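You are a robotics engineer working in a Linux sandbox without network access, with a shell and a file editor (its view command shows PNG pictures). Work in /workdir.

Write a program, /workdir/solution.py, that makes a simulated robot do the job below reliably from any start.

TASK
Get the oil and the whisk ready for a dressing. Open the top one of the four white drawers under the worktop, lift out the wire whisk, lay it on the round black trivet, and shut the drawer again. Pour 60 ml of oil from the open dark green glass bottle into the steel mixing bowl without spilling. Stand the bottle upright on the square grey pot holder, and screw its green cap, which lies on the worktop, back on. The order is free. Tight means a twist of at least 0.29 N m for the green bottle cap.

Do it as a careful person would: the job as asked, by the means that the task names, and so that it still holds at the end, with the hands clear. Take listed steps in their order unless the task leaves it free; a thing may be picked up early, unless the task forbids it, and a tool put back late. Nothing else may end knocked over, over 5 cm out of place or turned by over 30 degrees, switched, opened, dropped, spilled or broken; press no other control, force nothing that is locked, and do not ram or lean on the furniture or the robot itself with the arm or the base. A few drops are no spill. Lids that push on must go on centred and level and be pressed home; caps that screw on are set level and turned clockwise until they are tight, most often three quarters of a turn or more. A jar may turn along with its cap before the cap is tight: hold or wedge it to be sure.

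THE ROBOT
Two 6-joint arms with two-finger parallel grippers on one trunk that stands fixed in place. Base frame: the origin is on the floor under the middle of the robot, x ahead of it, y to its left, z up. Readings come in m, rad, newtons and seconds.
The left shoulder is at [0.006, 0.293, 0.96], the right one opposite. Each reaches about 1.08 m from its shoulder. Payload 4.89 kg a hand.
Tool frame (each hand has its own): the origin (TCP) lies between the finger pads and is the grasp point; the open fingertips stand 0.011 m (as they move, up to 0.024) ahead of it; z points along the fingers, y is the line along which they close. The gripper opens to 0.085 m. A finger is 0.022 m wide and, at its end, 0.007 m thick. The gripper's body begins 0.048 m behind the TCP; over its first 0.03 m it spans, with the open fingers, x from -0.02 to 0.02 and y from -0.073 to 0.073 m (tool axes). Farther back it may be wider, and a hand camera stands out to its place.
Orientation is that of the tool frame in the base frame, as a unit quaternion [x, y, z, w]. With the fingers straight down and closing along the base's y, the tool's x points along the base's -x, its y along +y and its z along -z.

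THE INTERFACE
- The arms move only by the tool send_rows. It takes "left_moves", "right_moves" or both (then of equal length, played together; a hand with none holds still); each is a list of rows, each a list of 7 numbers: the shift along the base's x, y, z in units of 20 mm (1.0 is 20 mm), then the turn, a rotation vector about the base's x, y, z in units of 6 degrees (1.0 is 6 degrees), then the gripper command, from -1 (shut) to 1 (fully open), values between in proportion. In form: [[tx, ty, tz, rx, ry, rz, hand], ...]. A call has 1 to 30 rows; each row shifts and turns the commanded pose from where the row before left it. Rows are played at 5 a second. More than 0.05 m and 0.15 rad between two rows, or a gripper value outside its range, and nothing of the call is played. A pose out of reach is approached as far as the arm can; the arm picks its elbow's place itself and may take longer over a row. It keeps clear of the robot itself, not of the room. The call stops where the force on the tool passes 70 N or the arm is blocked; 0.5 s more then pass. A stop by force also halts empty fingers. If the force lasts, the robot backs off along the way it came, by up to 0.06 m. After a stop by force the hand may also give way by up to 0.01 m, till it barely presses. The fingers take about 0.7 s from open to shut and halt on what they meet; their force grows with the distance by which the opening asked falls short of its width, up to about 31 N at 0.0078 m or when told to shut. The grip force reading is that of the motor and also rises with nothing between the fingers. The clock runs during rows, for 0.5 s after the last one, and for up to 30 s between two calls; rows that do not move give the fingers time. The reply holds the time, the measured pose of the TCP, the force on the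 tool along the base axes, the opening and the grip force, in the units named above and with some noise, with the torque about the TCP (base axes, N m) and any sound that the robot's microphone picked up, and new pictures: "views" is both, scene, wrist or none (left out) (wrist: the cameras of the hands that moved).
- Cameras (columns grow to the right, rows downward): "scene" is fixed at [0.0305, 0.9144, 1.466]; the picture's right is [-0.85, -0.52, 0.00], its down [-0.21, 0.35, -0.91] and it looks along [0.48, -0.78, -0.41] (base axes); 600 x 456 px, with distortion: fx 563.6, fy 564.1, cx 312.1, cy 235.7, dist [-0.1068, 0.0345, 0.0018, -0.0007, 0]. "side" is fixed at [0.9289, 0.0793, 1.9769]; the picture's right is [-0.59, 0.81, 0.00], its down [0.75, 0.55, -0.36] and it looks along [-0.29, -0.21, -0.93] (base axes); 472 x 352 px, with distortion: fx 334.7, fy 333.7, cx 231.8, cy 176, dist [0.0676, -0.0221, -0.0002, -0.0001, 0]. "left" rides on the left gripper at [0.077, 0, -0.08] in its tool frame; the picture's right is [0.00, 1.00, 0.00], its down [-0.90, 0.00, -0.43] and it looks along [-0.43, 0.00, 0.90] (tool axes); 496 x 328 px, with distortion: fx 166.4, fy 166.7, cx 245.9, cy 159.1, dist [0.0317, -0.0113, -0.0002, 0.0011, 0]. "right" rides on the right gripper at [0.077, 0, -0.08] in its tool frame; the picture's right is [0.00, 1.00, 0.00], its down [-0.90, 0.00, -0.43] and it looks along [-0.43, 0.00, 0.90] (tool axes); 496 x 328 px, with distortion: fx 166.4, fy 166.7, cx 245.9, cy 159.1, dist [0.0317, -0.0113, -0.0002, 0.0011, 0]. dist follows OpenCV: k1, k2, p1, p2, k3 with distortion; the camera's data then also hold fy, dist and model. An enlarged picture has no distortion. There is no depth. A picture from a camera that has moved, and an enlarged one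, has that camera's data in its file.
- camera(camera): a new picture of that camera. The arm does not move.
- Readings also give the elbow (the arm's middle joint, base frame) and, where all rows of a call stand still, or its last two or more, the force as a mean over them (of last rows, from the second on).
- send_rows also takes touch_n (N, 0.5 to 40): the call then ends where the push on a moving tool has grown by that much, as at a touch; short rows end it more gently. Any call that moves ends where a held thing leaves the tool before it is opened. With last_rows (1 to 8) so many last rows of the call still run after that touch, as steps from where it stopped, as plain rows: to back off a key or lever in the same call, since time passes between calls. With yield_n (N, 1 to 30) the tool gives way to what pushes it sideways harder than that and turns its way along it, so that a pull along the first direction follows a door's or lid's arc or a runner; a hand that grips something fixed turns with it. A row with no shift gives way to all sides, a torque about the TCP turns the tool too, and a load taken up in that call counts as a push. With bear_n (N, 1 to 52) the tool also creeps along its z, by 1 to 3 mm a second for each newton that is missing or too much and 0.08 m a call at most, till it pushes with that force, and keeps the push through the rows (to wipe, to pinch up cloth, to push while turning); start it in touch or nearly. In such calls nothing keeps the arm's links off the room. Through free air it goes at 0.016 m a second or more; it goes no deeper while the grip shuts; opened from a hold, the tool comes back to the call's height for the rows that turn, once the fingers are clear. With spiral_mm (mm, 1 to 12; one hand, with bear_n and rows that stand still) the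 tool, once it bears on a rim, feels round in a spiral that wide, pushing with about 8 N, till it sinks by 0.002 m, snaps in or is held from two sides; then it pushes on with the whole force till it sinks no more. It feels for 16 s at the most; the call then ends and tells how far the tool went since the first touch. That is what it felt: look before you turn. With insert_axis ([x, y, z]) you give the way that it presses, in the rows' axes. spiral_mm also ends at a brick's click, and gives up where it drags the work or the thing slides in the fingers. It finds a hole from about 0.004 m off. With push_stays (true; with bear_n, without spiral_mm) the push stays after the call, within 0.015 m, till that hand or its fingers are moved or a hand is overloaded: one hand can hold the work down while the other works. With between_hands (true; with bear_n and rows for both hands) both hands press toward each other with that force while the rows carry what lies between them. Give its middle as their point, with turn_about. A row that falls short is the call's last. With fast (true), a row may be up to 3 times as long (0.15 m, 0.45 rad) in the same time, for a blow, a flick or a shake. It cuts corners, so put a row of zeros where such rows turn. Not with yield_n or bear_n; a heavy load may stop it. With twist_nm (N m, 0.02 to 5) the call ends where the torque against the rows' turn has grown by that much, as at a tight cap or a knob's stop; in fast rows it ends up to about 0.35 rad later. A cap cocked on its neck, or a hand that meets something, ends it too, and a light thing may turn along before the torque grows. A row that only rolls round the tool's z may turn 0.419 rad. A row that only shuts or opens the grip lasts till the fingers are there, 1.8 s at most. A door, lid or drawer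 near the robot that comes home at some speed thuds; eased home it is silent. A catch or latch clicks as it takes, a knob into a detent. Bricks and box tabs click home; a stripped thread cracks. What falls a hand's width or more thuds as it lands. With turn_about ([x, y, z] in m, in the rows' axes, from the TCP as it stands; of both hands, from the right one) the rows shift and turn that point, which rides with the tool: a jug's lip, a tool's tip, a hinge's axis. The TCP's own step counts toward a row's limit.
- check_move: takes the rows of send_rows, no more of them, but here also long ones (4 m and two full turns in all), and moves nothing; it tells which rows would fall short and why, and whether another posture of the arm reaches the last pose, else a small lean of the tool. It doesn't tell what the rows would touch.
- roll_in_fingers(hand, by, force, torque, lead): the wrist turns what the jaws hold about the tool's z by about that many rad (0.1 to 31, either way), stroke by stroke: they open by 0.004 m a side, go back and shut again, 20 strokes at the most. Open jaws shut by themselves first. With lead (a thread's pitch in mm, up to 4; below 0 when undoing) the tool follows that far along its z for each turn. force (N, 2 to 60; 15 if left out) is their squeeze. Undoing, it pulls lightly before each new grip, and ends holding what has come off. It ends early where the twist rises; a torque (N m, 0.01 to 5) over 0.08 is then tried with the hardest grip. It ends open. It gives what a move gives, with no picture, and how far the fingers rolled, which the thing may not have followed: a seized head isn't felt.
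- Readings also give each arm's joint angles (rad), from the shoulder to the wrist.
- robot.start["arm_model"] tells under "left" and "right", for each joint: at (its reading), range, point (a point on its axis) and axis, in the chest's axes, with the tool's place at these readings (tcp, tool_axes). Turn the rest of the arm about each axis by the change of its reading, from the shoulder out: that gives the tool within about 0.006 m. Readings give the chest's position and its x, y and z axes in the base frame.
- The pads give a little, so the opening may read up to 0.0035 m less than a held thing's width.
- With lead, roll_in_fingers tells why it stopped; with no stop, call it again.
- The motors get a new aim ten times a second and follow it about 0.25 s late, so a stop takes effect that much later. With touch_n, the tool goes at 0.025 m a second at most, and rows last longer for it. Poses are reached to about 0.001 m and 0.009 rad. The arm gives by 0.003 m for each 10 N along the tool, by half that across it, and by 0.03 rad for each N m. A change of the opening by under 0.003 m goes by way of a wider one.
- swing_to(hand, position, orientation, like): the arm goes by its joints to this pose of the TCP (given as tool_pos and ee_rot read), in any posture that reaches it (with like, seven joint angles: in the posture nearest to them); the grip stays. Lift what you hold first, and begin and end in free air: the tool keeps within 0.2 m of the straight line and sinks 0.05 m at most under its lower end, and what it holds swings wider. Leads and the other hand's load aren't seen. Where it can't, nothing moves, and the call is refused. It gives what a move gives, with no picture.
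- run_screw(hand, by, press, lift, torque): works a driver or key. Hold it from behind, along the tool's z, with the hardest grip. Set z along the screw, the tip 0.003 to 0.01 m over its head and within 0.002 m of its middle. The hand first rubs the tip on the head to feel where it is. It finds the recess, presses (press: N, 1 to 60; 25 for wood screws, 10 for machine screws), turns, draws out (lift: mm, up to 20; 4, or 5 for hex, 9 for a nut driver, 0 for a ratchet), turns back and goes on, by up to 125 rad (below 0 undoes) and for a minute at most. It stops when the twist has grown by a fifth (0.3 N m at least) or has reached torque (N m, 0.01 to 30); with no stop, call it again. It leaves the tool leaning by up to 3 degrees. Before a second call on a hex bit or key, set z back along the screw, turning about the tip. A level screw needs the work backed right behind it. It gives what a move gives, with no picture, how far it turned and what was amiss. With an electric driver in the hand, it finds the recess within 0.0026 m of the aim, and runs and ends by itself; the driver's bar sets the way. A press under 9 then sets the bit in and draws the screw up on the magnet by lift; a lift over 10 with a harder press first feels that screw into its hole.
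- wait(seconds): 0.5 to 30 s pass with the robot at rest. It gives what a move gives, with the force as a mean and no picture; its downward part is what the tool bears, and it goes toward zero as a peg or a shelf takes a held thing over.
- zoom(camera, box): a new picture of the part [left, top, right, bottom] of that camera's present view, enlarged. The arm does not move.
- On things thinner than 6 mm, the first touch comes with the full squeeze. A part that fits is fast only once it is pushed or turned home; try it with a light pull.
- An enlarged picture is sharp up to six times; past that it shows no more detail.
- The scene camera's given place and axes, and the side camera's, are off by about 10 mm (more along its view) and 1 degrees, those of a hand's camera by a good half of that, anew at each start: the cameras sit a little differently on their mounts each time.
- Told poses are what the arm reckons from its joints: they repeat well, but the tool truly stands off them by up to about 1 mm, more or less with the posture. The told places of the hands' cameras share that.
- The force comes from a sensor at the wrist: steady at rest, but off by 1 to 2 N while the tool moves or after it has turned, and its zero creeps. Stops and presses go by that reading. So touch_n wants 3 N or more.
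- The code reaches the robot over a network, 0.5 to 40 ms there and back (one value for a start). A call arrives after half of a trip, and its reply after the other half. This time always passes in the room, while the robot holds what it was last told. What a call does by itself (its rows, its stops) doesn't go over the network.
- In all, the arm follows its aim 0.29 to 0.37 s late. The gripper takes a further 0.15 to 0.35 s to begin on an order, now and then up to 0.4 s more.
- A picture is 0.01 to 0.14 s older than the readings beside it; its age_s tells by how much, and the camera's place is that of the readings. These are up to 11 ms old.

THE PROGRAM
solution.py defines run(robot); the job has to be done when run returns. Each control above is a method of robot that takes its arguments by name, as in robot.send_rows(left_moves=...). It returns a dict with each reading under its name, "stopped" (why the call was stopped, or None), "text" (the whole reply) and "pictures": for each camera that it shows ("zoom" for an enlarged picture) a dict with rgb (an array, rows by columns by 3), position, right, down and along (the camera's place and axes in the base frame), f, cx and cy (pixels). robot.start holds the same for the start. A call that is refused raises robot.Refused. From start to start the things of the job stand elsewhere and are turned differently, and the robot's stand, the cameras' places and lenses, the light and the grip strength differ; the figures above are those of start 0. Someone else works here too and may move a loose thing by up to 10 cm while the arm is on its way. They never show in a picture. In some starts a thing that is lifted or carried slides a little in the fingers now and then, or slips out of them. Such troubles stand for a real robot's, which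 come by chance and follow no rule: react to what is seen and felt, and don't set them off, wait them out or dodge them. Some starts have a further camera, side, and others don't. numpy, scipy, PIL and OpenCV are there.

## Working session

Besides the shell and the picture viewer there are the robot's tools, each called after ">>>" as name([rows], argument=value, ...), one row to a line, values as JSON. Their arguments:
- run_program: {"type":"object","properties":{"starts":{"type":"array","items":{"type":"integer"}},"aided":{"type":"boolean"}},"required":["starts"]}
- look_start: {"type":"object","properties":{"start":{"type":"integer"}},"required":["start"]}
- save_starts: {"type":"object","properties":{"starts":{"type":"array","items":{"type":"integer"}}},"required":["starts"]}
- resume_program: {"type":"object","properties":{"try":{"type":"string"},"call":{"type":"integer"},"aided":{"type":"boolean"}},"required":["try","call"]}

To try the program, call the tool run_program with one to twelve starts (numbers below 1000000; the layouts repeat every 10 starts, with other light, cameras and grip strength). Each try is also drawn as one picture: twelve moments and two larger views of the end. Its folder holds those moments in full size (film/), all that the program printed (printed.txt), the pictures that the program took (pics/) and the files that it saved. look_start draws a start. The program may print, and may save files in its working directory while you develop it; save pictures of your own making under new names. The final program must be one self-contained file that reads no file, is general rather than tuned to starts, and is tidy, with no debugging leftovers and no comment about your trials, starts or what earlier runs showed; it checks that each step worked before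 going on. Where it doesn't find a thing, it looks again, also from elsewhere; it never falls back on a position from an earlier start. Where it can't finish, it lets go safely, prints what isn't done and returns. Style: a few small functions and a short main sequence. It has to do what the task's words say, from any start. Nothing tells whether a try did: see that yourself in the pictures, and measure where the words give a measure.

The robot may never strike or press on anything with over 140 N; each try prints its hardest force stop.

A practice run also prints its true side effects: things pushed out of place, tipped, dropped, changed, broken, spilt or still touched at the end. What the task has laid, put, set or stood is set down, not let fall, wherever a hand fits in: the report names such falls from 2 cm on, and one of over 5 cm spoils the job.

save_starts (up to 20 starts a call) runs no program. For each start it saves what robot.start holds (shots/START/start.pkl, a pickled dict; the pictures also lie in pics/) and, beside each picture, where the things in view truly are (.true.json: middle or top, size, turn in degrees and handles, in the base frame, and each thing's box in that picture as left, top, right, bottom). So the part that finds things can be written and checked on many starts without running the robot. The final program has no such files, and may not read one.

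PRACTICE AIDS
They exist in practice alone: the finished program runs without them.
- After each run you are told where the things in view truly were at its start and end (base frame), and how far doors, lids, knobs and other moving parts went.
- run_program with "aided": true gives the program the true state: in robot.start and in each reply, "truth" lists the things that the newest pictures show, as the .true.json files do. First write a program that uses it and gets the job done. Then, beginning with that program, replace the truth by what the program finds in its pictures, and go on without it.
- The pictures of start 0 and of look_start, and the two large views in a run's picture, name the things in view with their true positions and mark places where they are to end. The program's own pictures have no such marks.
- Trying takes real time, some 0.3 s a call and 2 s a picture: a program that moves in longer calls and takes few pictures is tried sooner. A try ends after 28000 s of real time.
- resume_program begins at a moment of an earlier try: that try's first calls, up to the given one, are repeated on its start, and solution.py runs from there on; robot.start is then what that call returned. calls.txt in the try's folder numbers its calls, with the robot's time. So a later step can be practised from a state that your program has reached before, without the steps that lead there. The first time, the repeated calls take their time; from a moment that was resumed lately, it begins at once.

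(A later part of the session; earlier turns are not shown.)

```bash
cd /workdir/dev; cat view.py fit.py mount.py counter.py things.py survey.py
```

```text
MOUNT = pose(CAMERA, turn([0, -1, 0], np.radians(25.5)) @ turn(UP, np.pi / 2))


class View:
    """A hand camera's picture with its model; the mount is the camera's pose in the tool frame."""

    def __init__(self, picture, mount=MOUNT):
        self.rgb = np.array(picture["rgb"], np.float32)
        axes = Rotation.from_matrix(np.column_stack([picture[k] for k in ("right", "down", "along")])).as_matrix()
        self.frame = pose(picture["position"], axes) @ inv(MOUNT) @ mount
        self.focal = np.array([picture["f"], picture.get("fy", picture["f"])])
        self.middle = np.array([picture["cx"], picture["cy"]]) - 0.5
        self.dist = np.array(picture.get("dist", np.zeros(5)), float)

    @property
    def eye(self):
        return self.frame[:3, 3]

    @property
    def light(self):
        return np.log(self.rgb.mean(2) + 10)

    def pixels(self, points):
        local = (np.asarray(points) - self.eye) @ self.frame[:3, :3]
        x, y = np.moveaxis(local[..., :2] / np.maximum(local[..., 2:], 1e-3), -1, 0)
        k1, k2, p1, p2, k3 = self.dist
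        r2 = np.minimum(x * x + y * y, 3.5)
        gain = 1 + r2 * (k1 + r2 * (k2 + r2 * k3)) + np.clip(2 * (p1 * y + p2 * x), -0.1, 0.1)
        return np.stack([x * gain + p2 * r2, y * gain + p1 * r2], -1) * self.focal + self.middle

    def shows(self, points):
        return np.isfinite(self.sample(points, self.rgb[..., 0]))

    def blank(self, centres, radii, depth):
        """Take these balls, as far as they are nearer than the depth, out of the picture."""
        rows, columns = np.mgrid[1.5:self.rgb.shape[0]:4, 1.5:self.rgb.shape[1]:4]
        hidden = behind(self.eye, self.eye + depth * self.rays(np.dstack([columns, rows])), centres, radii)
        self.rgb[cv2.resize(np.uint8(hidden.reshape(rows.shape)), self.rgb.shape[1::-1]) > 0] = np.nan

    def rays(self, pixels):
        flat = ((np.asarray(pixels, float) - self.middle) / self.focal).reshape(-1, 1, 2)
        flat = cv2.undistortPoints(flat, np.eye(3), self.dist)[:, 0]
        return unit(np.column_stack([flat, np.ones(len(flat))])) @ self.frame[:3, :3].T

    def sample(self, points, image=None):
        """The picture's values at points in the room; NaN outside it."""
        at = self.pixels(points)
        image = self.rgb if image is None else image
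        planes = [ndimage.map_coordinates(p, [at[..., 1], at[..., 0]], order=1, cval=np.nan) for p in np.moveaxis(np.atleast_3d(image), 2, 0)]
        return np.stack(planes, -1) if image.ndim == 3 else planes[0]


def grid(origin, first, second, step):
    """Points on a plane: each of the two directions comes as (vector, from, to)."""
    a, b = (np.arange(low, high + 1e-9, step)[:, None] * np.asarray(vector, float) for vector, low, high in (first, second))
    return np.asarray(origin) + a[:, None] + b[None]


def blur(image, sigma):
    return cv2.GaussianBlur(np.asarray(image, np.float32), (0, 0), sigma)


def placed(T, points):
    return np.asarray(points) @ T[:3, :3].T + T[:3, 3]


def behind(eye, points, centres, radii):
    """Which of the points the balls hide from the eye."""
    along = np.clip(unit(points - eye) @ (centres - eye).T, 0, norm(points - eye, axis=1)[:, None])
    return np.any(np.sum((centres - eye) ** 2, 1) - along ** 2 < radii ** 2, 1)


def outline(view, parts):
    """Points along the silhouette of convex parts, as weights of their corners, with its normals in the picture.

    A part of two corners is a single edge, with the outside on its left.
    """
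    flat = view.pixels(np.vstack(parts))
    ends = np.cumsum([len(part) for part in parts])
    weights, normals, owners, hulls = [], [], [], []
    for k, end in enumerate(ends):
        first = end - len(parts[k])
        hull = first + cv2.convexHull(flat[first:end].astype(np.float32), returnPoints=False)[:, 0]
        a, b = (hull, np.roll(hull, -1)) if end - first > 2 else np.array([[first], [first + 1]])
        along = np.concatenate([[0], np.cumsum(norm(flat[b] - flat[a], axis=1))])
        count = int(np.clip(along[-1] / 2, 4, 300))
        share, side = np.modf(np.interp((np.arange(count) + 0.3) / count * along[-1], along, np.arange(len(along))))
        side, out = side.astype(int), unit((flat[b] - flat[a] + 1e-9) @ [[0, -1], [1, 0]])
        weights.append((1 - share)[:, None] * np.eye(ends[-1])[a[side]] + share[:, None] * np.eye(ends[-1])[b[side]])
        normals.append(out[side])
        owners += [k] * count
        hulls.append((out, np.sum(out * flat[a], 1)))
    weights, normals = np.vstack(weights), np.vstack(normals)
    free = np.ones(len(weights), bool)
    for k, (out, offsets) in enumerate(hulls):
        if len(out) > 2:
            free &= (np.array(owners) == k) | ((weights @ flat @ out.T - offsets).max(1) > 1)
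    return weights[free], normals[free]


def edges_across(view, pixels, normals, reach):
    """How far along each normal the clearest edge lies, and how clear it is."""
    steps = np.arange(-reach - 2, reach + 2.1, 0.25)
    at = (pixels[:, None] + steps[:, None] * normals[:, None]).astype(np.float32)
    profiles = cv2.remap(view.rgb, at, None, cv2.INTER_LINEAR, borderValue=[np.nan] * 3)
    inside = np.isfinite(profiles).all((1, 2))
    profiles = np.nan_to_num(profiles) * inside[:, None, None]
    slopes = ndimage.gaussian_filter(profiles / np.sqrt(profiles.mean(1, keepdims=True) + 10), (1.2, 3, 0), order=(0, 1, 0), mode="nearest")
    slopes = 4 * norm(slopes, axis=2)
    peaks = (slopes >= np.roll(slopes, 1, 1)) & (slopes >= np.roll(slopes, -1, 1)) & (np.abs(steps) <= reach)
    best = (slopes * peaks * np.exp(-0.5 * (steps / (reach + 2)) ** 2)).argmax(1)
    before, peak, after = (slopes[np.arange(len(best)), best + k] * (best > 0) for k in (-1, 0, 1))
    return steps[best] + 0.125 * (after - before) / (2 * peak - before - after + 1e-9), np.clip(peak / 0.6 - 0.3, 0, 1)


def traced(view, shape, values, doubt):
    """The visible silhouette: its pixels, its normals and how the pixels shift with each value."""
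    parts = shape(values)
    weights, normals = outline(view, parts)
    seen = view.shows(weights @ np.vstack(parts))
    pixels, *others = (view.pixels(weights[seen] @ np.vstack(shape(values + 0.01 * step))) for step in [0, *np.diag(doubt)])
    return pixels, normals[seen], 100 * np.stack(others - pixels, -1)


def search(views, marks, shape, values, doubt):
    """The values, within about twice the doubt, for which the marks fall off most across the silhouette, and by how much."""
    rng = np.random.default_rng(0)
    for spread in (2, 0.7, 0.2):
        tries, falls = rng.uniform(-spread, spread, (1200, len(values))), [np.zeros((1200, 1))]
        for view, mark in zip(views, marks):
            pixels, normals, shifts = traced(view, shape, np.array(values), doubt)
            if len(pixels):
                width = 1 + 0.05 * spread * norm(shifts) / len(pixels) ** 0.5
                slopes = np.dstack(np.gradient(blur(np.nan_to_num(mark), width))[::-1])
                slopes = cv2.remap(slopes, (pixels + np.moveaxis(shifts @ tries.T, 2, 0)).astype(np.float32), None, cv2.INTER_LINEAR)
                falls.append(np.tanh(-5 * width * np.einsum("tni,ni->tn", slopes, normals)))
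        scores = np.hstack(falls).mean(1)
        values = values + doubt * tries[scores.argmax()]
    return values, scores.max()


def fit(views, shape, start, doubt):
    """The values for which the shape's silhouette lies on the pictures' edges, and the share of it that does."""
    start, doubt = np.array(start, float), np.array(doubt, float)
    values = start
    for reach in (3, 3, 2, 2):
        traces = [traced(view, shape, values, doubt) for view in views]
        slopes = np.vstack([np.einsum("ni,nij->nj", normals, shifts) for _, normals, shifts in traces])
        if len(slopes) < 12:
            return values, 0.0
        offsets, clarity = np.hstack([edges_across(view, *trace[:2], reach) for view, trace in zip(views, traces) if len(trace[0])])
        step = np.zeros(len(values))
        for scale in (reach / 2, reach / 4, reach / 4):
            trust = clarity / (scale + (offsets - slopes @ step) ** 2 / scale) ** 2
            step = np.linalg.solve(slopes.T * trust @ slopes + np.eye(len(step)), slopes.T @ (trust * offsets) - (values - start) / doubt)
        values = values + doubt * step
    return values, np.mean(clarity * (np.abs(offsets - slopes @ step) < 1.2))


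def find_circles(view, near, circles, reach):
    """The centre, within reach of the given one, that lays the points of level circles on the picture's edges, and how well."""
    image, across = blur(np.sqrt(view.rgb), 1), norm(near - view.eye) / view.focal[0] * 1.5 * unit(circles * [1, 1, 0])
    for reach, step in ((reach, 0.0005), (np.minimum(reach, 0.0012), 0.00015)):
        centres = near + np.array(list(product(*(np.arange(-r, r + 1e-9, step) for r in reach))))
        inner, outer = (view.sample(centres[:, None] + circles + side * across, image) for side in (-1, 1))
        scores = np.nan_to_num(np.tanh(norm(outer - inner, axis=2))).mean(1)
        near = centres[scores.argmax()]
    return near, scores.max()


GRIPPER_EDGES = np.reshape([[10.1, 43.53, 8.23, 10.32, 48.54, 8.03], [-5, 43, 10.83, 5, 43, 10.83],
                            [-11.29, 42.98, -24, -11.43, 43.05, 3], [6.99, 56.28, -12.02, 6.94, 56.35, -22.02],
                            [7.13, 61.5, -31.9, 7.11, 65.52, -33.33], [11.95, 73.93, -45.15, 11.82, 72.4, -58.38],
                            [10.08, 10.31, -49.1, 10.06, 14.81, -49.1]], (-1, 2, 3)) / 1000


def find_mount(whole, halves):
    """Where the camera truly sits on the hand, from the outline of the open gripper, and how well that fits."""
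    mount = lambda x: MOUNT @ pose(x[:3], turn(x[3:], 1))

    def gripper(x):
        seems = whole.frame @ inv(mount(x))
        return [placed(seems, edge[::side] * [1, side, 1]) for side in (-1, 1) for edge in GRIPPER_EDGES]

    shifted = lambda shift: gripper([*shift, 0, 0, 0])
    shift, _ = max((search([whole], [-whole.light], shifted, [0, 0, z], [0.007, 0.007, 0.003]) for z in np.linspace(-0.016, 0.016, 5)), key=itemgetter(1))
    x, _ = search(halves, [-half.light for half in halves], gripper, [*shift, 0, 0, 0], [0.0004] * 3 + [0.005] * 3)
    x, share = fit(halves, gripper, x, [0.004] * 3 + [0.02] * 3)
    return mount(x), share


WORKTOP, HANDLE = 0.87, 0.762


def standing(x, y, yaw=0.0, z=WORKTOP):
    return pose([x, y, z], turn(UP, yaw))


def ring(radius, z, square=0.0, count=32):
    """A level circle, or a square of that half side more with the circle for its corners."""
    angles = (np.arange(count) + 0.5) * 2 * np.pi / count
    around = np.column_stack([np.cos(angles), np.sin(angles), 0 * angles])
    return radius * around + square * np.sign(around) + z * UP


def worktop_grid(F):
    return placed(F, grid(WORKTOP * UP, ([1, 0, 0], 0.02, 0.7), ([0, 1, 0], -0.25, 1.0), 0.01))


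def front_shape(x):
    """The worktop's edge and the joint beside the drawers."""
    faces = [product([0.0135], [-0.25, 0.7], [0.834, 0.8675]), product([0.03], [0.244, 0.251], [0.3, 0.8])]
    return [placed(standing(*x, z=0), list(face)) for face in faces]


def find_front(view):
    """The frame of the cupboards' front, under the middle of the drawers' handles, and how clearly it shows."""
    light = view.light
    depths, lengths, azimuths = np.arange(0.25, 1.1, 0.006), np.arange(-1.2, 1.2, 0.01), np.radians(np.arange(-90, 91, 1.5))
    scores = []
    for azimuth in azimuths:
        edge = depths[:, None, None] * heading(azimuth) + lengths[::3, None] * heading(azimuth + np.pi / 2) + 0.83 * UP
        under, below, over = (view.sample(edge + z * UP, light) for z in (-0.025, -0.14, 0.02))
        scores.append(np.nansum(np.clip(np.minimum(under, below) - over, -0.1, 0.8), 1) * (depths > view.eye @ heading(azimuth) + 0.1))
    i, j = np.unravel_index(np.argmax(scores), np.shape(scores))
    feet = (depths[j] - 0.012) * heading(azimuths[i]) + lengths[:, None] * heading(azimuths[i] + np.pi / 2)
    strips = np.array([view.sample(feet[:, None] + (HANDLE - 0.135 * k + np.linspace(-0.04, 0.04, 21))[:, None] * UP, light) for k in range(4)])
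    barred = np.nan_to_num(np.clip(strips.std(2), 0, 0.1), nan=0.03).mean(0)
    foot = feet[np.convolve(barred, np.repeat([-1, 1, 1, -1], 10)[1:], "same").argmax()]
    return np.array([*foot[:2], azimuths[i]]), np.max(scores) * 0.03 / 0.8


def tints(view, F):
    """Lightness, redness and blueness, each against those of the bare blue worktop, whose sheen changes smoothly across the picture."""
    logs = np.log(blur(view.rgb, 0.7) + 8) @ np.array([[1, 1, 1], [3, -3, 0], [0, -3, 3]]).T / 3
    y, x = np.indices(logs.shape[:2]) / len(logs) - 0.6
    terms = np.dstack([x ** 0, x, y, x * x, x * y, y * y])
    samples = view.sample(worktop_grid(F)[:40], np.dstack([logs, terms]))
    values, A = np.hsplit(samples[np.isfinite(samples[..., 0])], [3])
    if len(values) < 50:
        return logs * np.nan
    bare = np.median(values[values[:, 2] >= np.median(values[:, 2])], 0)
    for _ in range(4):
        trust = np.exp(-0.5 * np.sum(((values - bare) / [0.25, 0.06, 0.1]) ** 2, 1)) + 1e-9
        sheen = np.linalg.solve(A.T * trust @ A + 3e-4 * trust.sum() * np.diag([0, 1, 1, 1, 1, 1]), A.T * trust @ values)
        bare = A @ sheen
    return logs - np.clip(terms @ sheen, *np.percentile(bare[trust >= trust.max() / 2], [3, 97], axis=0))


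def solid(*rings):
    return np.vstack([ring(*r) for r in rings])


def disc(width):
    return cv2.getStructuringElement(cv2.MORPH_ELLIPSE, [int(width / 2) * 2 + 1] * 2)


class Thing:
    """A kind of thing on the worktop: its convex parts, its tint, how far off its edge that tint is sure, and the turn that leaves it the same."""

    def __init__(self, name, parts, tint, spread, margin, symmetry=1):
        self.name, self.parts, self.tint, self.spread, self.margin = name, parts, tint, spread, margin
        self.corners, self.symmetry = np.vstack(parts), np.radians(symmetry)

    def columns(self, place):
        return [column(place[:3, 3], norm(part[:, :2], axis=1).max(), part[:, 2].max()) for part in self.parts]

    def marks(self, view, F, feet):
        """How much each pixel has the thing's tint, with gaps a finger wide filled in."""
        marks = np.exp(-0.5 * np.sum(((tints(view, F) - self.tint) / self.spread) ** 2, 2))
        return cv2.morphologyEx(np.nan_to_num(marks), cv2.MORPH_CLOSE, disc(0.018 * view.focal[0] / norm(feet.mean((0, 1)) - view.eye))) + 0 * marks

    def likeness(self, views, marks, feet):
        """For a grid of places, by how much the marks would fall off across its silhouette."""
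        falls = []
        for view, mark in zip(views, marks):
            weights, normals = outline(view, [feet.mean((0, 1)) + part for part in self.parts])
            some = np.linspace(0, len(weights) - 1, 60).astype(int)
            edge, out = feet[..., None, :] + weights[some] @ self.corners, self.margin * normals[some] @ view.frame[:3, :2].T
            falls.append(view.sample(edge - out, mark) - view.sample(edge + out, mark))
        falls = np.concatenate(falls, 2)
        return np.nansum(falls, 2) / np.maximum(np.isfinite(falls).sum(2), 0.7 * falls.shape[2])

    def guesses(self, views, F):
        """The three likeliest places on the whole worktop."""
        feet = worktop_grid(F)
        scores = self.likeness(views, [self.marks(view, F, feet) for view in views], feet)
        peaks = (scores == ndimage.maximum_filter(scores, 17)) & (scores > max(0.1, 0.45 * scores.max()))
        return [pose(foot) for foot in feet[peaks][np.argsort(-scores[peaks])[:3]]]

    def find(self, views, F, feet):
        """How well it shows near one of a grid of places, and its pose there."""
        marks = [self.marks(view, F, feet) for view in views]
        scores = self.likeness(views, marks, feet) * np.all(placed(inv(F), feet)[..., :2] > [0.02, -0.25], 2)
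        x, y, z = feet.reshape(-1, 3)[scores.argmax()]
        shape = lambda values: [placed(standing(*values, z), part) for part in self.parts]
        starts = [search(views, marks, shape, [x, y, yaw], [0.01, 0.01, 0.07]) for yaw in np.arange(0, self.symmetry, 0.27)]
        fits = [fit(views, shape, start, [0.004, 0.004, 0.1]) for start, _ in sorted(starts, key=lambda start: -start[1])[:3]]
        values, share = max(fits, key=itemgetter(1))
        log(self.name, len(views), round(scores.max(), 2), round(share, 2), values, round(max(s[1] for s in starts), 2))
        return scores.max() * share, standing(*values, z)


BOTTLE_HEIGHT, HOLDER_HEIGHT, TRIVET_HEIGHT = 0.292, 0.0105, 0.018
BODY = solid((0.015, 0.002, 0.0192), (0.015, 0.2007, 0.0192), (0.0254, 0.2085, 0.0072), (0.0157, 0.229))
BOTTLE = Thing("bottle", [BODY, solid((0.0138, 0.229), (0.0135, 0.2918))], (-0.72, -0.04, -0.4), (0.35, 0.1, 0.17), 0.009, 90)
CAP = Thing("cap", [solid((0.0163, 0), (0.0163, 0.0217))], (0, -0.22, -0.4), (0.5, 0.12, 0.18), 0.007)
BOWL = Thing("bowl", [solid((0.11, 0.1035), (0.11, 0.105))], (0.6, 0.07, -0.28), (0.4, 0.08, 0.12), 0.01)
HOLDER = Thing("pot holder", [ring(0.031, 0.012, (0.048, 0.041, 0))], (0.8, 0.05, -0.23), (0.25, 0.06, 0.11), 0.018, 180)
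TRIVET = Thing("trivet", [solid((0.0896, 0.012), (0.0896, 0.018))], (-0.3, 0.05, -0.13), (0.22, 0.04, 0.09), 0.012)

FINE = 0.002
WHISK_PROFILE = np.array([[-0.135, 0.01], [-0.02, 0.01], [-0.018, 0.006], [0.06, 0.023], [0.098, 0.028], [0.125, 0.022], [0.143, 0.008]])


def whisk_axis(x):
    """Points along the whisk as it lies on a level; its own x runs from its middle towards the wires."""
    return np.multiply.outer(x, [1, 0, 0.07]) + 0.0195 * UP


def whisk_marks(view, F, floor):
    """How much each point of a floor looks like the whisk: light on the worktop, dark and finely lined in the white drawer."""
    points = floor + 0.02 * UP
    light = view.sample(points, blur(view.light, 0.6))
    seen = np.isfinite(light)
    if floor[0, 0, 2] >= WORKTOP:
        marks = np.clip(view.sample(points, cv2.dilate(tints(view, F) @ [4, 0, -2], disc(3))) - 0.7, 0, 1)
    else:
        light = light[tuple(ndimage.distance_transform_edt(~seen, return_distances=False, return_indices=True))]
        lined = view.sample(points, blur(np.abs(blur(view.light, 0.7) - blur(view.light, 1.6)), 0.8))
        marks = np.clip([cv2.morphologyEx(light, cv2.MORPH_BLACKHAT, disc(17)) / 0.15 - 0.3, (lined - 2 * np.nanmedian(lined)) / 0.02], 0, 1).mean(0)
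    marks = cv2.morphologyEx(cv2.morphologyEx(np.nan_to_num(marks), cv2.MORPH_CLOSE, disc(8)), cv2.MORPH_OPEN, disc(8))
    return seen * (marks - 0.3)


def find_whisk(view, F, floor):
    """How well the whisk shows on a floor, given as a fine grid, and its pose."""
    marks, offsets, found = whisk_marks(view, F, floor), grid(np.zeros(3), (F[:3, 0], -0.17, 0.17), (F[:3, 1], -0.17, 0.17), FINE), []
    for yaw in np.radians(range(0, 360, 2)):
        inside = np.abs(offsets @ heading(yaw + np.pi / 2)) < np.interp(offsets @ heading(yaw), *WHISK_PROFILE.T, left=-1, right=-1)
        around = cv2.dilate(np.uint8(inside), disc(16)) - inside
        scores = cv2.filter2D(marks, -1, inside / inside.sum() - around / around.sum(), borderType=cv2.BORDER_CONSTANT)
        found.append((scores.max(), pose(floor.reshape(-1, 3)[scores.argmax()], turn(UP, yaw))))
    log("whisk", *max(found, key=score_of)[:1], max(found, key=score_of)[1][:3, 3], np.degrees(yaw_of(max(found, key=score_of)[1])))
    return max(found, key=score_of)


def calibrate(arm):
    """Find the camera's mount with the fingers against the wall."""
    for azimuth, pitch in ((0.3, 0.87), (-0.2, 0.75), (0.7, 0.65)):
        arm.go(mirrored(arm.hand, tool_pose([0.42, -0.3, 1.38], azimuth, pitch)))
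        arm.cell.call("wait", seconds=0.5)
        whole = arm.picture()
        height, width = whole.rgb.shape[:2]
        mount, share = find_mount(whole, [arm.picture([left, height / 2, left + width / 2, height]) for left in (0, width / 2)])
        log("mount", share, difference(MOUNT, mount))
        if share > 0.85:
            arm.mount = mount
            return
    raise Trouble(f"the {arm.hand} camera doesn't show its fingers clearly")


def find_counter(cell):
    for azimuth in (None, 0.8, -0.3):
        for arm in cell.arms if azimuth else ():
            arm.go(mirrored(arm.hand, tool_pose([0.36, -0.42, 1.38], azimuth, 0.95)))
        rough, length, arm = max(((*find_front(arm.picture()), arm) for arm in cell.arms), key=lambda f: f[1])
        view = arm.look(np.vstack(front_shape(rough)))
        if length > 0.4:
            values, _ = search([view], [-view.light], front_shape, rough, [0.01, 0.012, 0.03])
            values, share = fit([view], front_shape, values, [0.01, 0.01, 0.03])
            log("front", rough, length, values, share)
            if share > 0.75:
                return standing(*values, z=0)
    raise Trouble("the drawers aren't to be seen")


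def survey(cell):
    for arm in cell.arms:
        calibrate(arm)
    cell.furnish(find_counter(cell))
    cell.draw(0.0)
    for arm in cell.arms:
        arm.park()
    for thing in (HOLDER, BOTTLE, BOWL, TRIVET, CAP):
        cell.locate(thing)
    del cell.obstacles["unseen"]
```

```bash
cd /workdir/dev; cat drawer.py dbg.py; cat lg pl mocks plans; cat lib.py; ls ../runs | tail -15
```

```text
DRAWER_FLOOR = 0.729
WHISK_BALLS = np.array([[*whisk_axis(x), np.interp(x, *WHISK_PROFILE.T)] for x in np.linspace(-0.135, 0.12, 10)])


def handle_pose(F, out, pitch, skew, side):
    G = tool_pose(placed(F, [-out, 0, HANDLE]), yaw_of(F), pitch)
    return backed(G @ pose([0, 0, 0], turn([1, 0, 0], skew) @ turn(UP, side * np.pi / 2)), 0.006)


def drawer_grips(F, start, end):
    """Costs, poses at both ends and openings: on the handle or, well out, on the top edge of the drawer's front."""
    pitches, skews = np.radians([20, 30, 40, 50]), np.radians(range(-45, 46, 15))
    for first, last, skew, side in product(pitches, pitches, skews, (-1, 1)):
        if (last - first) * (end - start) >= 0 and min(first, last) < 0.8:
            yield 0.3 * (abs(skew) + abs(last - first)), handle_pose(F, start, first, skew, side), handle_pose(F, end, last, skew, side), 0.036
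    for u, side in product((0, -0.1, 0.1, -0.16, 0.16), (-1, 1)) if min(start, end) > 0.15 else ():
        yield 2 + abs(u), *(F @ tool_pose([0.043 - out, u, 0.823], side * np.pi / 2, np.pi / 2) for out in (start, end)), 0.06


def drawer_plans(cell, start, end):
    for arm, (cost, A, B, opening) in product(cell.free, drawer_grips(cell.front, start, end)):
        ease = arm.ease(line(backed(A, 0.04), A, B, backed(B, 0.04), step=0.08), ignore=["drawer", "handle"], opening=opening)
        yield merit(ease, 0.015, cost), arm, A, B, opening


def slide_drawer(cell, end):
    """Take the top drawer to so far out; the last of the way home goes by feel."""
    start, inwards = cell.drawn, cell.front[:3, 0]
    arm, A, B, arm.opening = best(drawer_plans(cell, start, end), "move the drawer")
    arm.go(backed(A, 0.04))
    try:
        arm.seize("drawer", [backed(A, 0.04), A], (0.006, arm.opening - 0.018), [B if end else moved(B, -0.012 * inwards)])
        home = not end and arm.move(moved(B, 0.012 * inwards), speed=0.01, touch_n=18)
    finally:
        pulled = (backed(A, -0.006) - backed(arm.pose, -0.006))[:3, 3] @ inwards
        cell.draw(start if "drawer" in cell.obstacles else max(0.0, start + pulled))
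        arm.let_go()
    arm.park()
    if abs(cell.drawn - end) > 0.008 or not (end or home):
        raise Trouble("the drawer didn't follow")


def drawer_stops(cell):
    """How far out a hand can take the handle, and how far the trunk lets the drawer come."""
    front = lambda out: placed(cell.front, [[0.03 - out, u, 0.78] for u in (-0.25, 0.25)] + [[-0.01 - out, u, 0.78] for u in (-0.1, 0.1)])
    outs = [out for out in np.arange(0.46, 0.15, -0.01) if distance_to(cell.obstacles["robot"][0], front(out)).min() > 0.012]
    for out in outs[::2]:
        if any(plan[0] > 0.004 for plan in drawer_plans(cell, 0, out)):
            return out, outs[0]
    raise Trouble("the drawer has no room to open")


def open_drawer(cell):
    for out in drawer_stops(cell):
        if out > cell.drawn + 0.03:
            slide_drawer(cell, out)


def shut_drawer(cell):
    if not ranked(drawer_plans(cell, cell.drawn, 0)):
        slide_drawer(cell, drawer_stops(cell)[0] - 0.02)
    slide_drawer(cell, 0.0)


def pinch(point, floor, azimuth, pitch, lean=0.0):
    """A pose in which the fingertips shut on a point and stay just clear of the floor under it."""
    G = turned(tool_pose(point, azimuth, pitch), point, heading(azimuth), lean)
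    lowest = placed(G, list(product((-0.009, 0.009), (-0.026, 0.026), [0.023])))[:, 2].min()
    return backed(G, (floor + 0.003 - lowest) / -G[2, 2])


def carried(grip, balls):
    """Balls of a thing's frame in that of the tool, whose pose in the thing's frame is the grip."""
    return np.column_stack([placed(inv(grip), balls[:, :3]), balls[:, 3]])


def whisk_floors(cell):
    """Where the whisk may lie: in the drawer or, later, on the worktop above it."""
    drawer = grid([-cell.drawn, 0, DRAWER_FLOOR], ([1, 0, 0], 0.06, min(0.51, cell.drawn + 0.07)), ([0, 1, 0], -0.21, 0.21), FINE)
    worktop = grid(WORKTOP * UP, ([1, 0, 0], 0.02, 0.32), ([0, 1, 0], -0.25, 0.3), FINE)
    return placed(cell.front, drawer), placed(cell.front, worktop)


def see_whisk(cell):
    """Look for the whisk from one place after another till it shows clearly."""
    found = [(0.42, None)]
    for azimuths, floor in product((range(-40, 41, 10), range(-90, -19, 10), range(20, 91, 10)), whisk_floors(cell)):
        points = floor[::20, ::20].reshape(-1, 3)
        for arm in sorted(cell.free, key=lambda arm: norm(arm.pose[:3, 3] - points.mean(0))):
            if goals := arm.viewpoints(points, (0.5, 0.45, 0.4, 0.34), (65, 75, 55), np.degrees(yaw_of(cell.front)) + azimuths):
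                arm.go(*goals)
                found.append(find_whisk(arm.look(floor), cell.front, floor))
                arm.park()
                break
        score, W = max(found, key=score_of)
        if score > 0.54:
            break
    if W is None:
        raise Trouble("the whisk isn't to be seen")
    return W


def way_up(cell, W):
    """The whisk's poses from where it lies to above the worktop, turned and drawn out from under it as far as needed."""
    if W[2, 3] > WORKTOP - 0.01:
        return [moved(W, 0.06 * UP)]
    for swing in np.radians([0, 20, -20, 40, -40, 60, -60]):
        V = W @ standing(0, 0, swing, 0.015)
        centres, radii = placed(inv(cell.front) @ V, WHISK_BALLS[:, :3])[:, :2], WHISK_BALLS[:, 3:]
        least, most = ([0.08 - cell.drawn, -0.195] - centres + radii).max(0), ([-0.015, 0.195] - centres - radii).min(0)
        if least[0] < most[0]:
            break
    V = moved(V, cell.front[:3, :2] @ np.clip(0, least, most))
    return [moved(W, 0.008 * UP), V, moved(V, (WORKTOP + 0.05 - V[2, 3]) * UP)]


def whisk_grips(cell, W):
    """By the handle where it can be reached, else by the wires."""
    stations, lift = ((-0.045, 0), (-0.07, 0.2), (-0.032, 0.3), (-0.1, 0.6), (0.02, 1.5), (0.05, 1.7), (0.095, 2)), way_up(cell, W)
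    for (x, cost), azimuth, pitch, lean in product(stations, (0, np.pi), np.radians(range(60, 136, 15)), (0, -0.2, 0.2, -0.4, 0.4)):
        grip = pinch(whisk_axis(x), 0, azimuth, pitch, lean)
        opening = min(OPEN, 2 * np.interp(x, *WHISK_PROFILE.T) + 0.024)
        for arm in cell.free:
            ease = arm.ease([backed(W @ grip, 0.14), backed(W @ grip, 0.05), W @ grip, *lift @ grip], ignore=["whisk", "trivet"], opening=opening)
            yield merit(ease, 0.02, cost + 2 * abs(lean) + 0.5 * abs(pitch - 1.5)), arm, grip, opening


def whisk_beds(cell, arm, grip):
    """Ways to lay the whisk on the trivet, its heavy handle a little inward, its ends off the pot holder and the worktop's edge."""
    for yaw in np.radians(range(0, 360, 10)):
        W = standing(*cell.places[TRIVET][:2, 3], yaw, WORKTOP + TRIVET_HEIGHT) @ pose([0.015, 0, 0])
        ease = arm.ease([moved(W @ grip, 0.04 * UP), W @ grip, backed(W @ grip, 0.05)], ignore=["whisk", "trivet", "pot holder"], load=carried(grip, WHISK_BALLS), opening=0.045)
        centres, radii = placed(W, WHISK_BALLS[:, :3]), WHISK_BALLS[:, 3]
        crowding = np.max([0.14 - norm(centres - cell.places[HOLDER][:3, 3], axis=1) + radii, 0.03 - placed(inv(cell.front), centres)[:, 0] + radii], initial=0)
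        yield merit(ease, 0.015, 20 * crowding + 0.05 * norm(difference(arm.pose, W @ grip)[1])), W


def take_whisk(cell):
    W = see_whisk(cell)
    grips = ranked(whisk_grips(cell, W))
    arm, grip, opening = best(islice((option for option in grips if ranked(whisk_beds(cell, *option[1:3]))), 1), "take the whisk")
    arm.go(backed(W @ grip, 0.14))
    arm.opening, arm.hold = opening, grip
    arm.move(backed(W @ grip, 0.05))
    arm.seize("whisk", [backed(W @ grip, 0.05), W @ grip], (0.005, opening - 0.008), way_up(cell, W) @ grip, carried(grip, WHISK_BALLS))
    return arm


def whisk_on_trivet(cell):
    """Whether the middle of the whisk shows well inside the trivet's edge."""
    top = moved(cell.places[TRIVET], TRIVET_HEIGHT * UP)
    floor = cell.around(top, 0.2, FINE)
    found = (find_whisk(arm.look(floor), cell.front, floor) for arm in cell.free)
    return any(score > 0.35 and norm((W - top)[:2, 3]) < 0.06 for score, W in found)


def move_whisk(cell):
    for thing in (HOLDER, TRIVET):
        cell.seek(thing, cell.free)
    arm = cell.holder("whisk") or take_whisk(cell)
    W, = best(whisk_beds(cell, arm, arm.hold), "lay the whisk on the trivet")
    arm.go(moved(W @ arm.hold, 0.04 * UP), upright=True)
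    cell.confirm(TRIVET, cell.free, 0.025)
    arm.set_down(W @ arm.hold)
    arm.let_go()
    cell.obstacles["whisk"] = [block(W, [-0.145, -0.03, 0], [0.145, 0.03, 0.025]), block(W, [0.03, -0.03, 0], [0.145, 0.03, 0.055])]
    arm.park()
    if not whisk_on_trivet(cell):
        raise Trouble("the whisk doesn't show on the trivet")


import pickle, json, time
_logf=open('log.txt','w')
def log(*a,**k): print(*a,file=_logf,flush=True)
np.set_printoptions(precision=4,suppress=True,linewidth=170)
_call = Cell.call
LOG = []
def _logged(self, control, **a):
    t = time.time()
    r = _call(self, control, **a)
    LOG.append(1)
    if r.get('pictures'):
        pickle.dump({'pictures': r['pictures'], 'args': a, 'state': {k: v for k, v in self.state.items() if k != 'pictures'}}, open(f'call{len(LOG):03d}.pkl', 'wb'))
    if control in ('zoom', 'camera'):
        log(f'#{len(LOG)}', control, a.get('camera'), np.round(a.get('box', [])))
        return r
    h = self.last = a.get('hand') or ('left' if 'left_moves' in a else 'right' if 'right_moves' in a else getattr(self,'last','left'))
    extra = [l for l in r['text'].split('\n') if not l.startswith(('time_s', 'left_', 'right_', 'chest', 'left joints', 'right joints'))]
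    log(f'#{len(LOG)}', r.get('time_s'), control[:4], h[0], len(a.get(h + '_moves', [])), *[r.get(f'{h}_{k}') for k in ('tool_pos', 'force', 'wrist_torque', 'width')], r['stopped'] or '', *extra, flush=True)
    return r
Cell.call = _logged
TRUTH = {}
def truth(cell):
    for t in cell.state.get('truth', []): TRUTH[t['name']] = t
    return TRUTH
def true_front(T):
    d = T['top worktop drawer']; a = -unit(d['axis']); h = np.array(d['handles'][0]) + a * d['now']
    return pose(h * [1, 1, 0], np.column_stack([a, np.cross(UP, a), UP]))
MOCK=False
#!/bin/bash
# lg run from to
grep -v "zoom\|camera" /workdir/runs/$1/log.txt | sed "s/'size': [^]]*], //g; s/'name': //g; s/'//g; s/, / /g" | awk -v a=${2:-0} -v b=${3:-9999} '/^#/{n=substr($1,2)+0} n>=a&&n<=b' | cut -c1-${4:-220}
#!/usr/bin/env python3
import sys
for run in sys.argv[1:]:
    out=[];t0=None
    for l in open(f'/workdir/runs/{run}/log.txt'):
        w=l.split()
        if not w: continue
        if w[0]=='zero': out.append(f'n{w[1]} c{float(w[2]):.2f}')
        if w[0]=='oil':
            if float(w[3])>0 and t0 is None: t0=float(w[1])
            if t0: out.append(f'|{float(w[1])-t0:.0f}s {w[2]}mm {float(w[3]):.0f}')
        if w[0]=='tilt' and t0: out.append(f'@{float(w[1]):.1f}')
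    print(run,' '.join(out))
#!/bin/bash
cd /workdir/dev; export OMP_NUM_THREADS=1; seq $1 $2 | xargs -P2 -I{} sh -c 'python3 mock2.py {} 2>&1 | grep -v "^ *[~^]*$" | uniq | tail -8 | cut -c1-200 | tr "\n" "|" | sed "s/$/\n/"'
#!/bin/bash
for i in $@; do echo -n "$i: "; grep "^plan" ../tmp/m$i/log.txt | sed 's/plan //; s/np.float64//g; s/\(\.[0-9][0-9][0-9]\)[0-9]*/\1/g; s/the //g; s/[][(),\x27]//g; s/ on pot holder//; s/ on trivet//' | tr '\n' '|'; echo; done
import os,pickle,glob,sys,json
from PIL import Image
for _f in open('/workdir/dev/parts.txt').read().split():
    exec(compile(open(f'/workdir/dev/{_f}.py').read(),_f+'.py','exec'))
from mock import load
log=lambda *a:None
np.set_printoptions(precision=4,suppress=True,linewidth=170)
def true_front(T):
    d = T['top worktop drawer']; a = -unit(d['axis']); h = np.array(d['handles'][0]) + a * d['now']
    return pose(h * [1, 1, 0], np.column_stack([a, np.cross(UP, a), UP]))
def calls(run): return [pickle.load(open(f,'rb')) for f in sorted(glob.glob(f'/workdir/runs/{run}/call*.pkl'))]
def call(run,n): return pickle.load(open(glob.glob(f'/workdir/runs/{run}/call{n:03d}.pkl')[0],'rb'))
def pic(c): return list(c['pictures'].values())[0]
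def save(ims,cols=None,name='a',gamma=1,scale=1):
    ims=[np.nan_to_num(np.atleast_3d(i))*np.ones(3) for i in ims]; cols=cols or len(ims)
    h=max(i.shape[0] for i in ims); w=max(i.shape[1] for i in ims)
    M=np.zeros((h*((len(ims)+cols-1)//cols),w*cols,3))
    for k,i in enumerate(ims): M[k//cols*h:k//cols*h+i.shape[0],k%cols*w:k%cols*w+i.shape[1]]=i
    M=(np.clip(M/255,0,1)**gamma*255).astype('uint8')
    if scale!=1: M=cv2.resize(M,None,fx=scale,fy=scale,interpolation=cv2.INTER_AREA if scale<1 else cv2.INTER_CUBIC)
    Image.fromarray(M).save(f'/workdir/tmp/{name}.png')
def ruled(im,n):
    im=np.nan_to_num(im).copy(); im[::n,::3]=[255,255,0]; im[::3,::n]=[255,255,0]; return im
def tool_of(c,hand):
    s=c['state']; T=fk(hand,np.delete(np.array(s[hand+'_joint angles']),2))[0][0]; T[:3,3]=s[hand+'_tool_pos']; return T
def draw(view,parts,scale=2,im=None,col=(255,255,0)):
    if im is None: im=cv2.resize(view.rgb,None,fx=scale,fy=scale,interpolation=cv2.INTER_CUBIC)
    w,n=outline(view,parts)
    for p in view.pixels(w@np.vstack(parts)):
        x,y=np.round((p+0.5)*scale-0.5).astype(int)
        if 0<=x<im.shape[1] and 0<=y<im.shape[0]: im[y,x]=col
    return im
R9=[f'009_start{r}' for r in [0,1,2,3,4,5,6,7,8,9,18,22]]
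R5=[f'005_start{r}' for r in range(10,20)]
MOUNTS=pickle.load(open('/workdir/tmp/mounts.pkl','rb')) if os.path.exists('/workdir/tmp/mounts.pkl') else {}
def V(run,c): return View(pic(c),MOUNTS[run,c['args']['camera']])
def TR(cs):
    T={}
    for c in cs:
        for t in c['state'].get('truth',[]): T[t['name']]=t
    return T
def crop(v,p,rad,n=330,parts=None):
    p=np.array(p); q=v.pixels(p); s=rad*v.focal[0]/((p-v.eye)@v.frame[:3,2]); k=n/2/s
    im=cv2.warpAffine(v.rgb,np.array([[-k,0,n/2+k*q[0]],[0,-k,n/2+k*q[1]]]),(n,n),flags=cv2.INTER_CUBIC)
    if parts is not None:
        w,_=outline(v,parts)
        for x,y in np.round(n/2-k*(v.pixels(w@np.vstack(parts))-q)).astype(int):
            if 0<=x<n and 0<=y<n: im[y,x]=(255,255,0)
    return im
def into(v,T):
    v.frame=np.linalg.inv(T)@v.frame; return v
def true_pose(t): return standing(*t['centre'][:2],np.radians(t['yaw']),t['foot_top_z'][0])
NAMES={'bottle':'olive oil bottle','cap':'green bottle cap','bowl':'steel mixing bowl','pot holder':'pot holder','trivet':'trivet'}
import re
def mounts(run):
    if (run,'left') not in MOUNTS:
        L=[l for l in open(f'/workdir/runs/{run}/log.txt') if l.startswith('mount')][:2]
        for h,l in zip(('left','right'),L):
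            x=np.array([float(v) for v in re.findall(r'-?\d+\.\d*',l)[1:]]); MOUNTS[run,h]=pose(MOUNT[:3,3]+x[:3],turn(x[3:],1)@MOUNT[:3,:3])
    return MOUNTS
def blanked(run,c):
    mounts(run); v=V(run,c)
    class R: start=c['state']
    cell=Cell(R); arm=cell.arms[c['args']['camera']=='right']
    v.raw=v.rgb.copy()
    v.blank(*arm.screens(),2); return v
def finds(run):
    last=[]
    for l in open(f'/workdir/runs/{run}/log.txt'):
        if m:=re.match(r'#(\d+) (zoom|camera)',l): last.append(int(m[1]))
        elif m:=re.match(r'(bottle|trivet|cap|pot holder|bowl) (\d) ',l): yield m[1],last[-int(m[2]):],l
R10=[f'010_start{r}' for r in [20,21,32,23,24,25,26,27,28,29]]
THINGS={t.name:t for t in (BOTTLE,CAP,BOWL,HOLDER,TRIVET)}
R11=[f'011_start{r}' for r in [30,31,42,33,34,35,36,37,38,39]]
def show_finds(items,cols=3,scale=.66,gamma=.7):
    ims=[]
    for run,n0 in items:
        for name,ns,l in finds(run):
            if ns[0]!=n0: continue
            x=[float(v) for v in re.findall(r'-?\d+\.\d*',l)]
            for n in ns:
                c=call(run,n); v=blanked(run,c); v.rgb=np.where(np.isnan(v.rgb),v.raw*[1,.6,.6]+[30,0,0],v.rgb).astype('float32')
                t=TR([c]).get(NAMES[name]); z=t['foot_top_z'][0] if t and t['foot_top_z'][0]<.89 else WORKTOP
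                ims.append(draw(v,[placed(standing(*x[2:5],z),x[5]*p) for p in THINGS[name].parts],1))
            break
    save(ims,cols,gamma=gamma,scale=scale)
def refind(items,cols=3,n=320,rad=.13,gamma=.7):
    D=pickle.load(open('/workdir/tmp/data11.pkl','rb')); ims=[]
    for it in items.split():
        r,s,k=it.split('_'); run=f'0{r}_start{s}'; F=D[run]['F']
        name,ns,t=[c for c in D[run]['close'] if c[1][0]==int(k)][0]; th=THINGS[name]
        vs=[blanked(run,call(run,k)) for k in ns]; P=true_pose(t); P[2,3]=WORKTOP+(HOLDER_HEIGHT if P[2,3]>.875 else 0)
        q,Q=th.find(vs,F,grid(P[:3,3],(F[:3,0],-.11,.11),(F[:3,1],-.11,.11),.005)); print(it,round(q,2),(inv(P)@Q)[:2,3])
        for v in vs:
            v.rgb=np.where(np.isnan(v.rgb),v.raw*[1,.6,.6]+[30,0,0],v.rgb).astype('float32')
            ims.append(crop(v,t['centre'],rad,n,[placed(Q,p) for p in th.parts]))
    save(ims,cols,gamma=gamma)
def oils(run):
    out=[]
    for l in open(f'/workdir/runs/{run}/log.txt'):
        if m:=re.match(r'#(\d+) (zoom|camera)',l): n=int(m[1])
        elif l.startswith(('oil ','zero')): out.append((n,[float(x) for x in l.split()[1:]]))
    return out
def gauge_show(runs,idx=(0,-1),n=230):
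    ims=[]
    for run in runs:
        mounts(run); L=open(f'/workdir/runs/{run}/log.txt').read().split('\n'); k=[i for i,l in enumerate(L) if l.startswith('zero')][-1]
        b=[l for l in L[:k] if l.startswith('bowl')][-1]; x=[float(v) for v in re.findall(r'-?\d+\.\d*',b)]; B=np.array([*x[2:4],.87])
        O=oils(run); O=O[[i for i,o in enumerate(O) if o[1][-1]==0 and o[1][1]>0][-1]:]; mid=B+O[0][1][2:5]
        for i in idx:
            c=call(run,O[i][0]); v=V(run,c); im=crop(v,B,.085,n); k=n/2/(.085*v.focal[0]/((B-v.eye)@v.frame[:3,2]))
            d=O[i][1][1]/1000 if i else 0
            for p in np.round(n/2-k*(v.pixels(mid+ring(POOL_RADIUS+POOL_FLARE*d,POOL_FLOOR+d,count=40))-v.pixels(B))).astype(int): im[p[1],p[0]]=(255,0,0)
            ims.append(im)
        t=TR([c]).get('steel mixing bowl'); print(run,b,t and t['centre'],mid)
    return ims
013_start45
013_start54
013_start59
014_start44
014_start45
014_start50
014_start51
014_start53
014_start56
014_start57
014_start58
014_start62
014_start64
014_start65
014_start69
```

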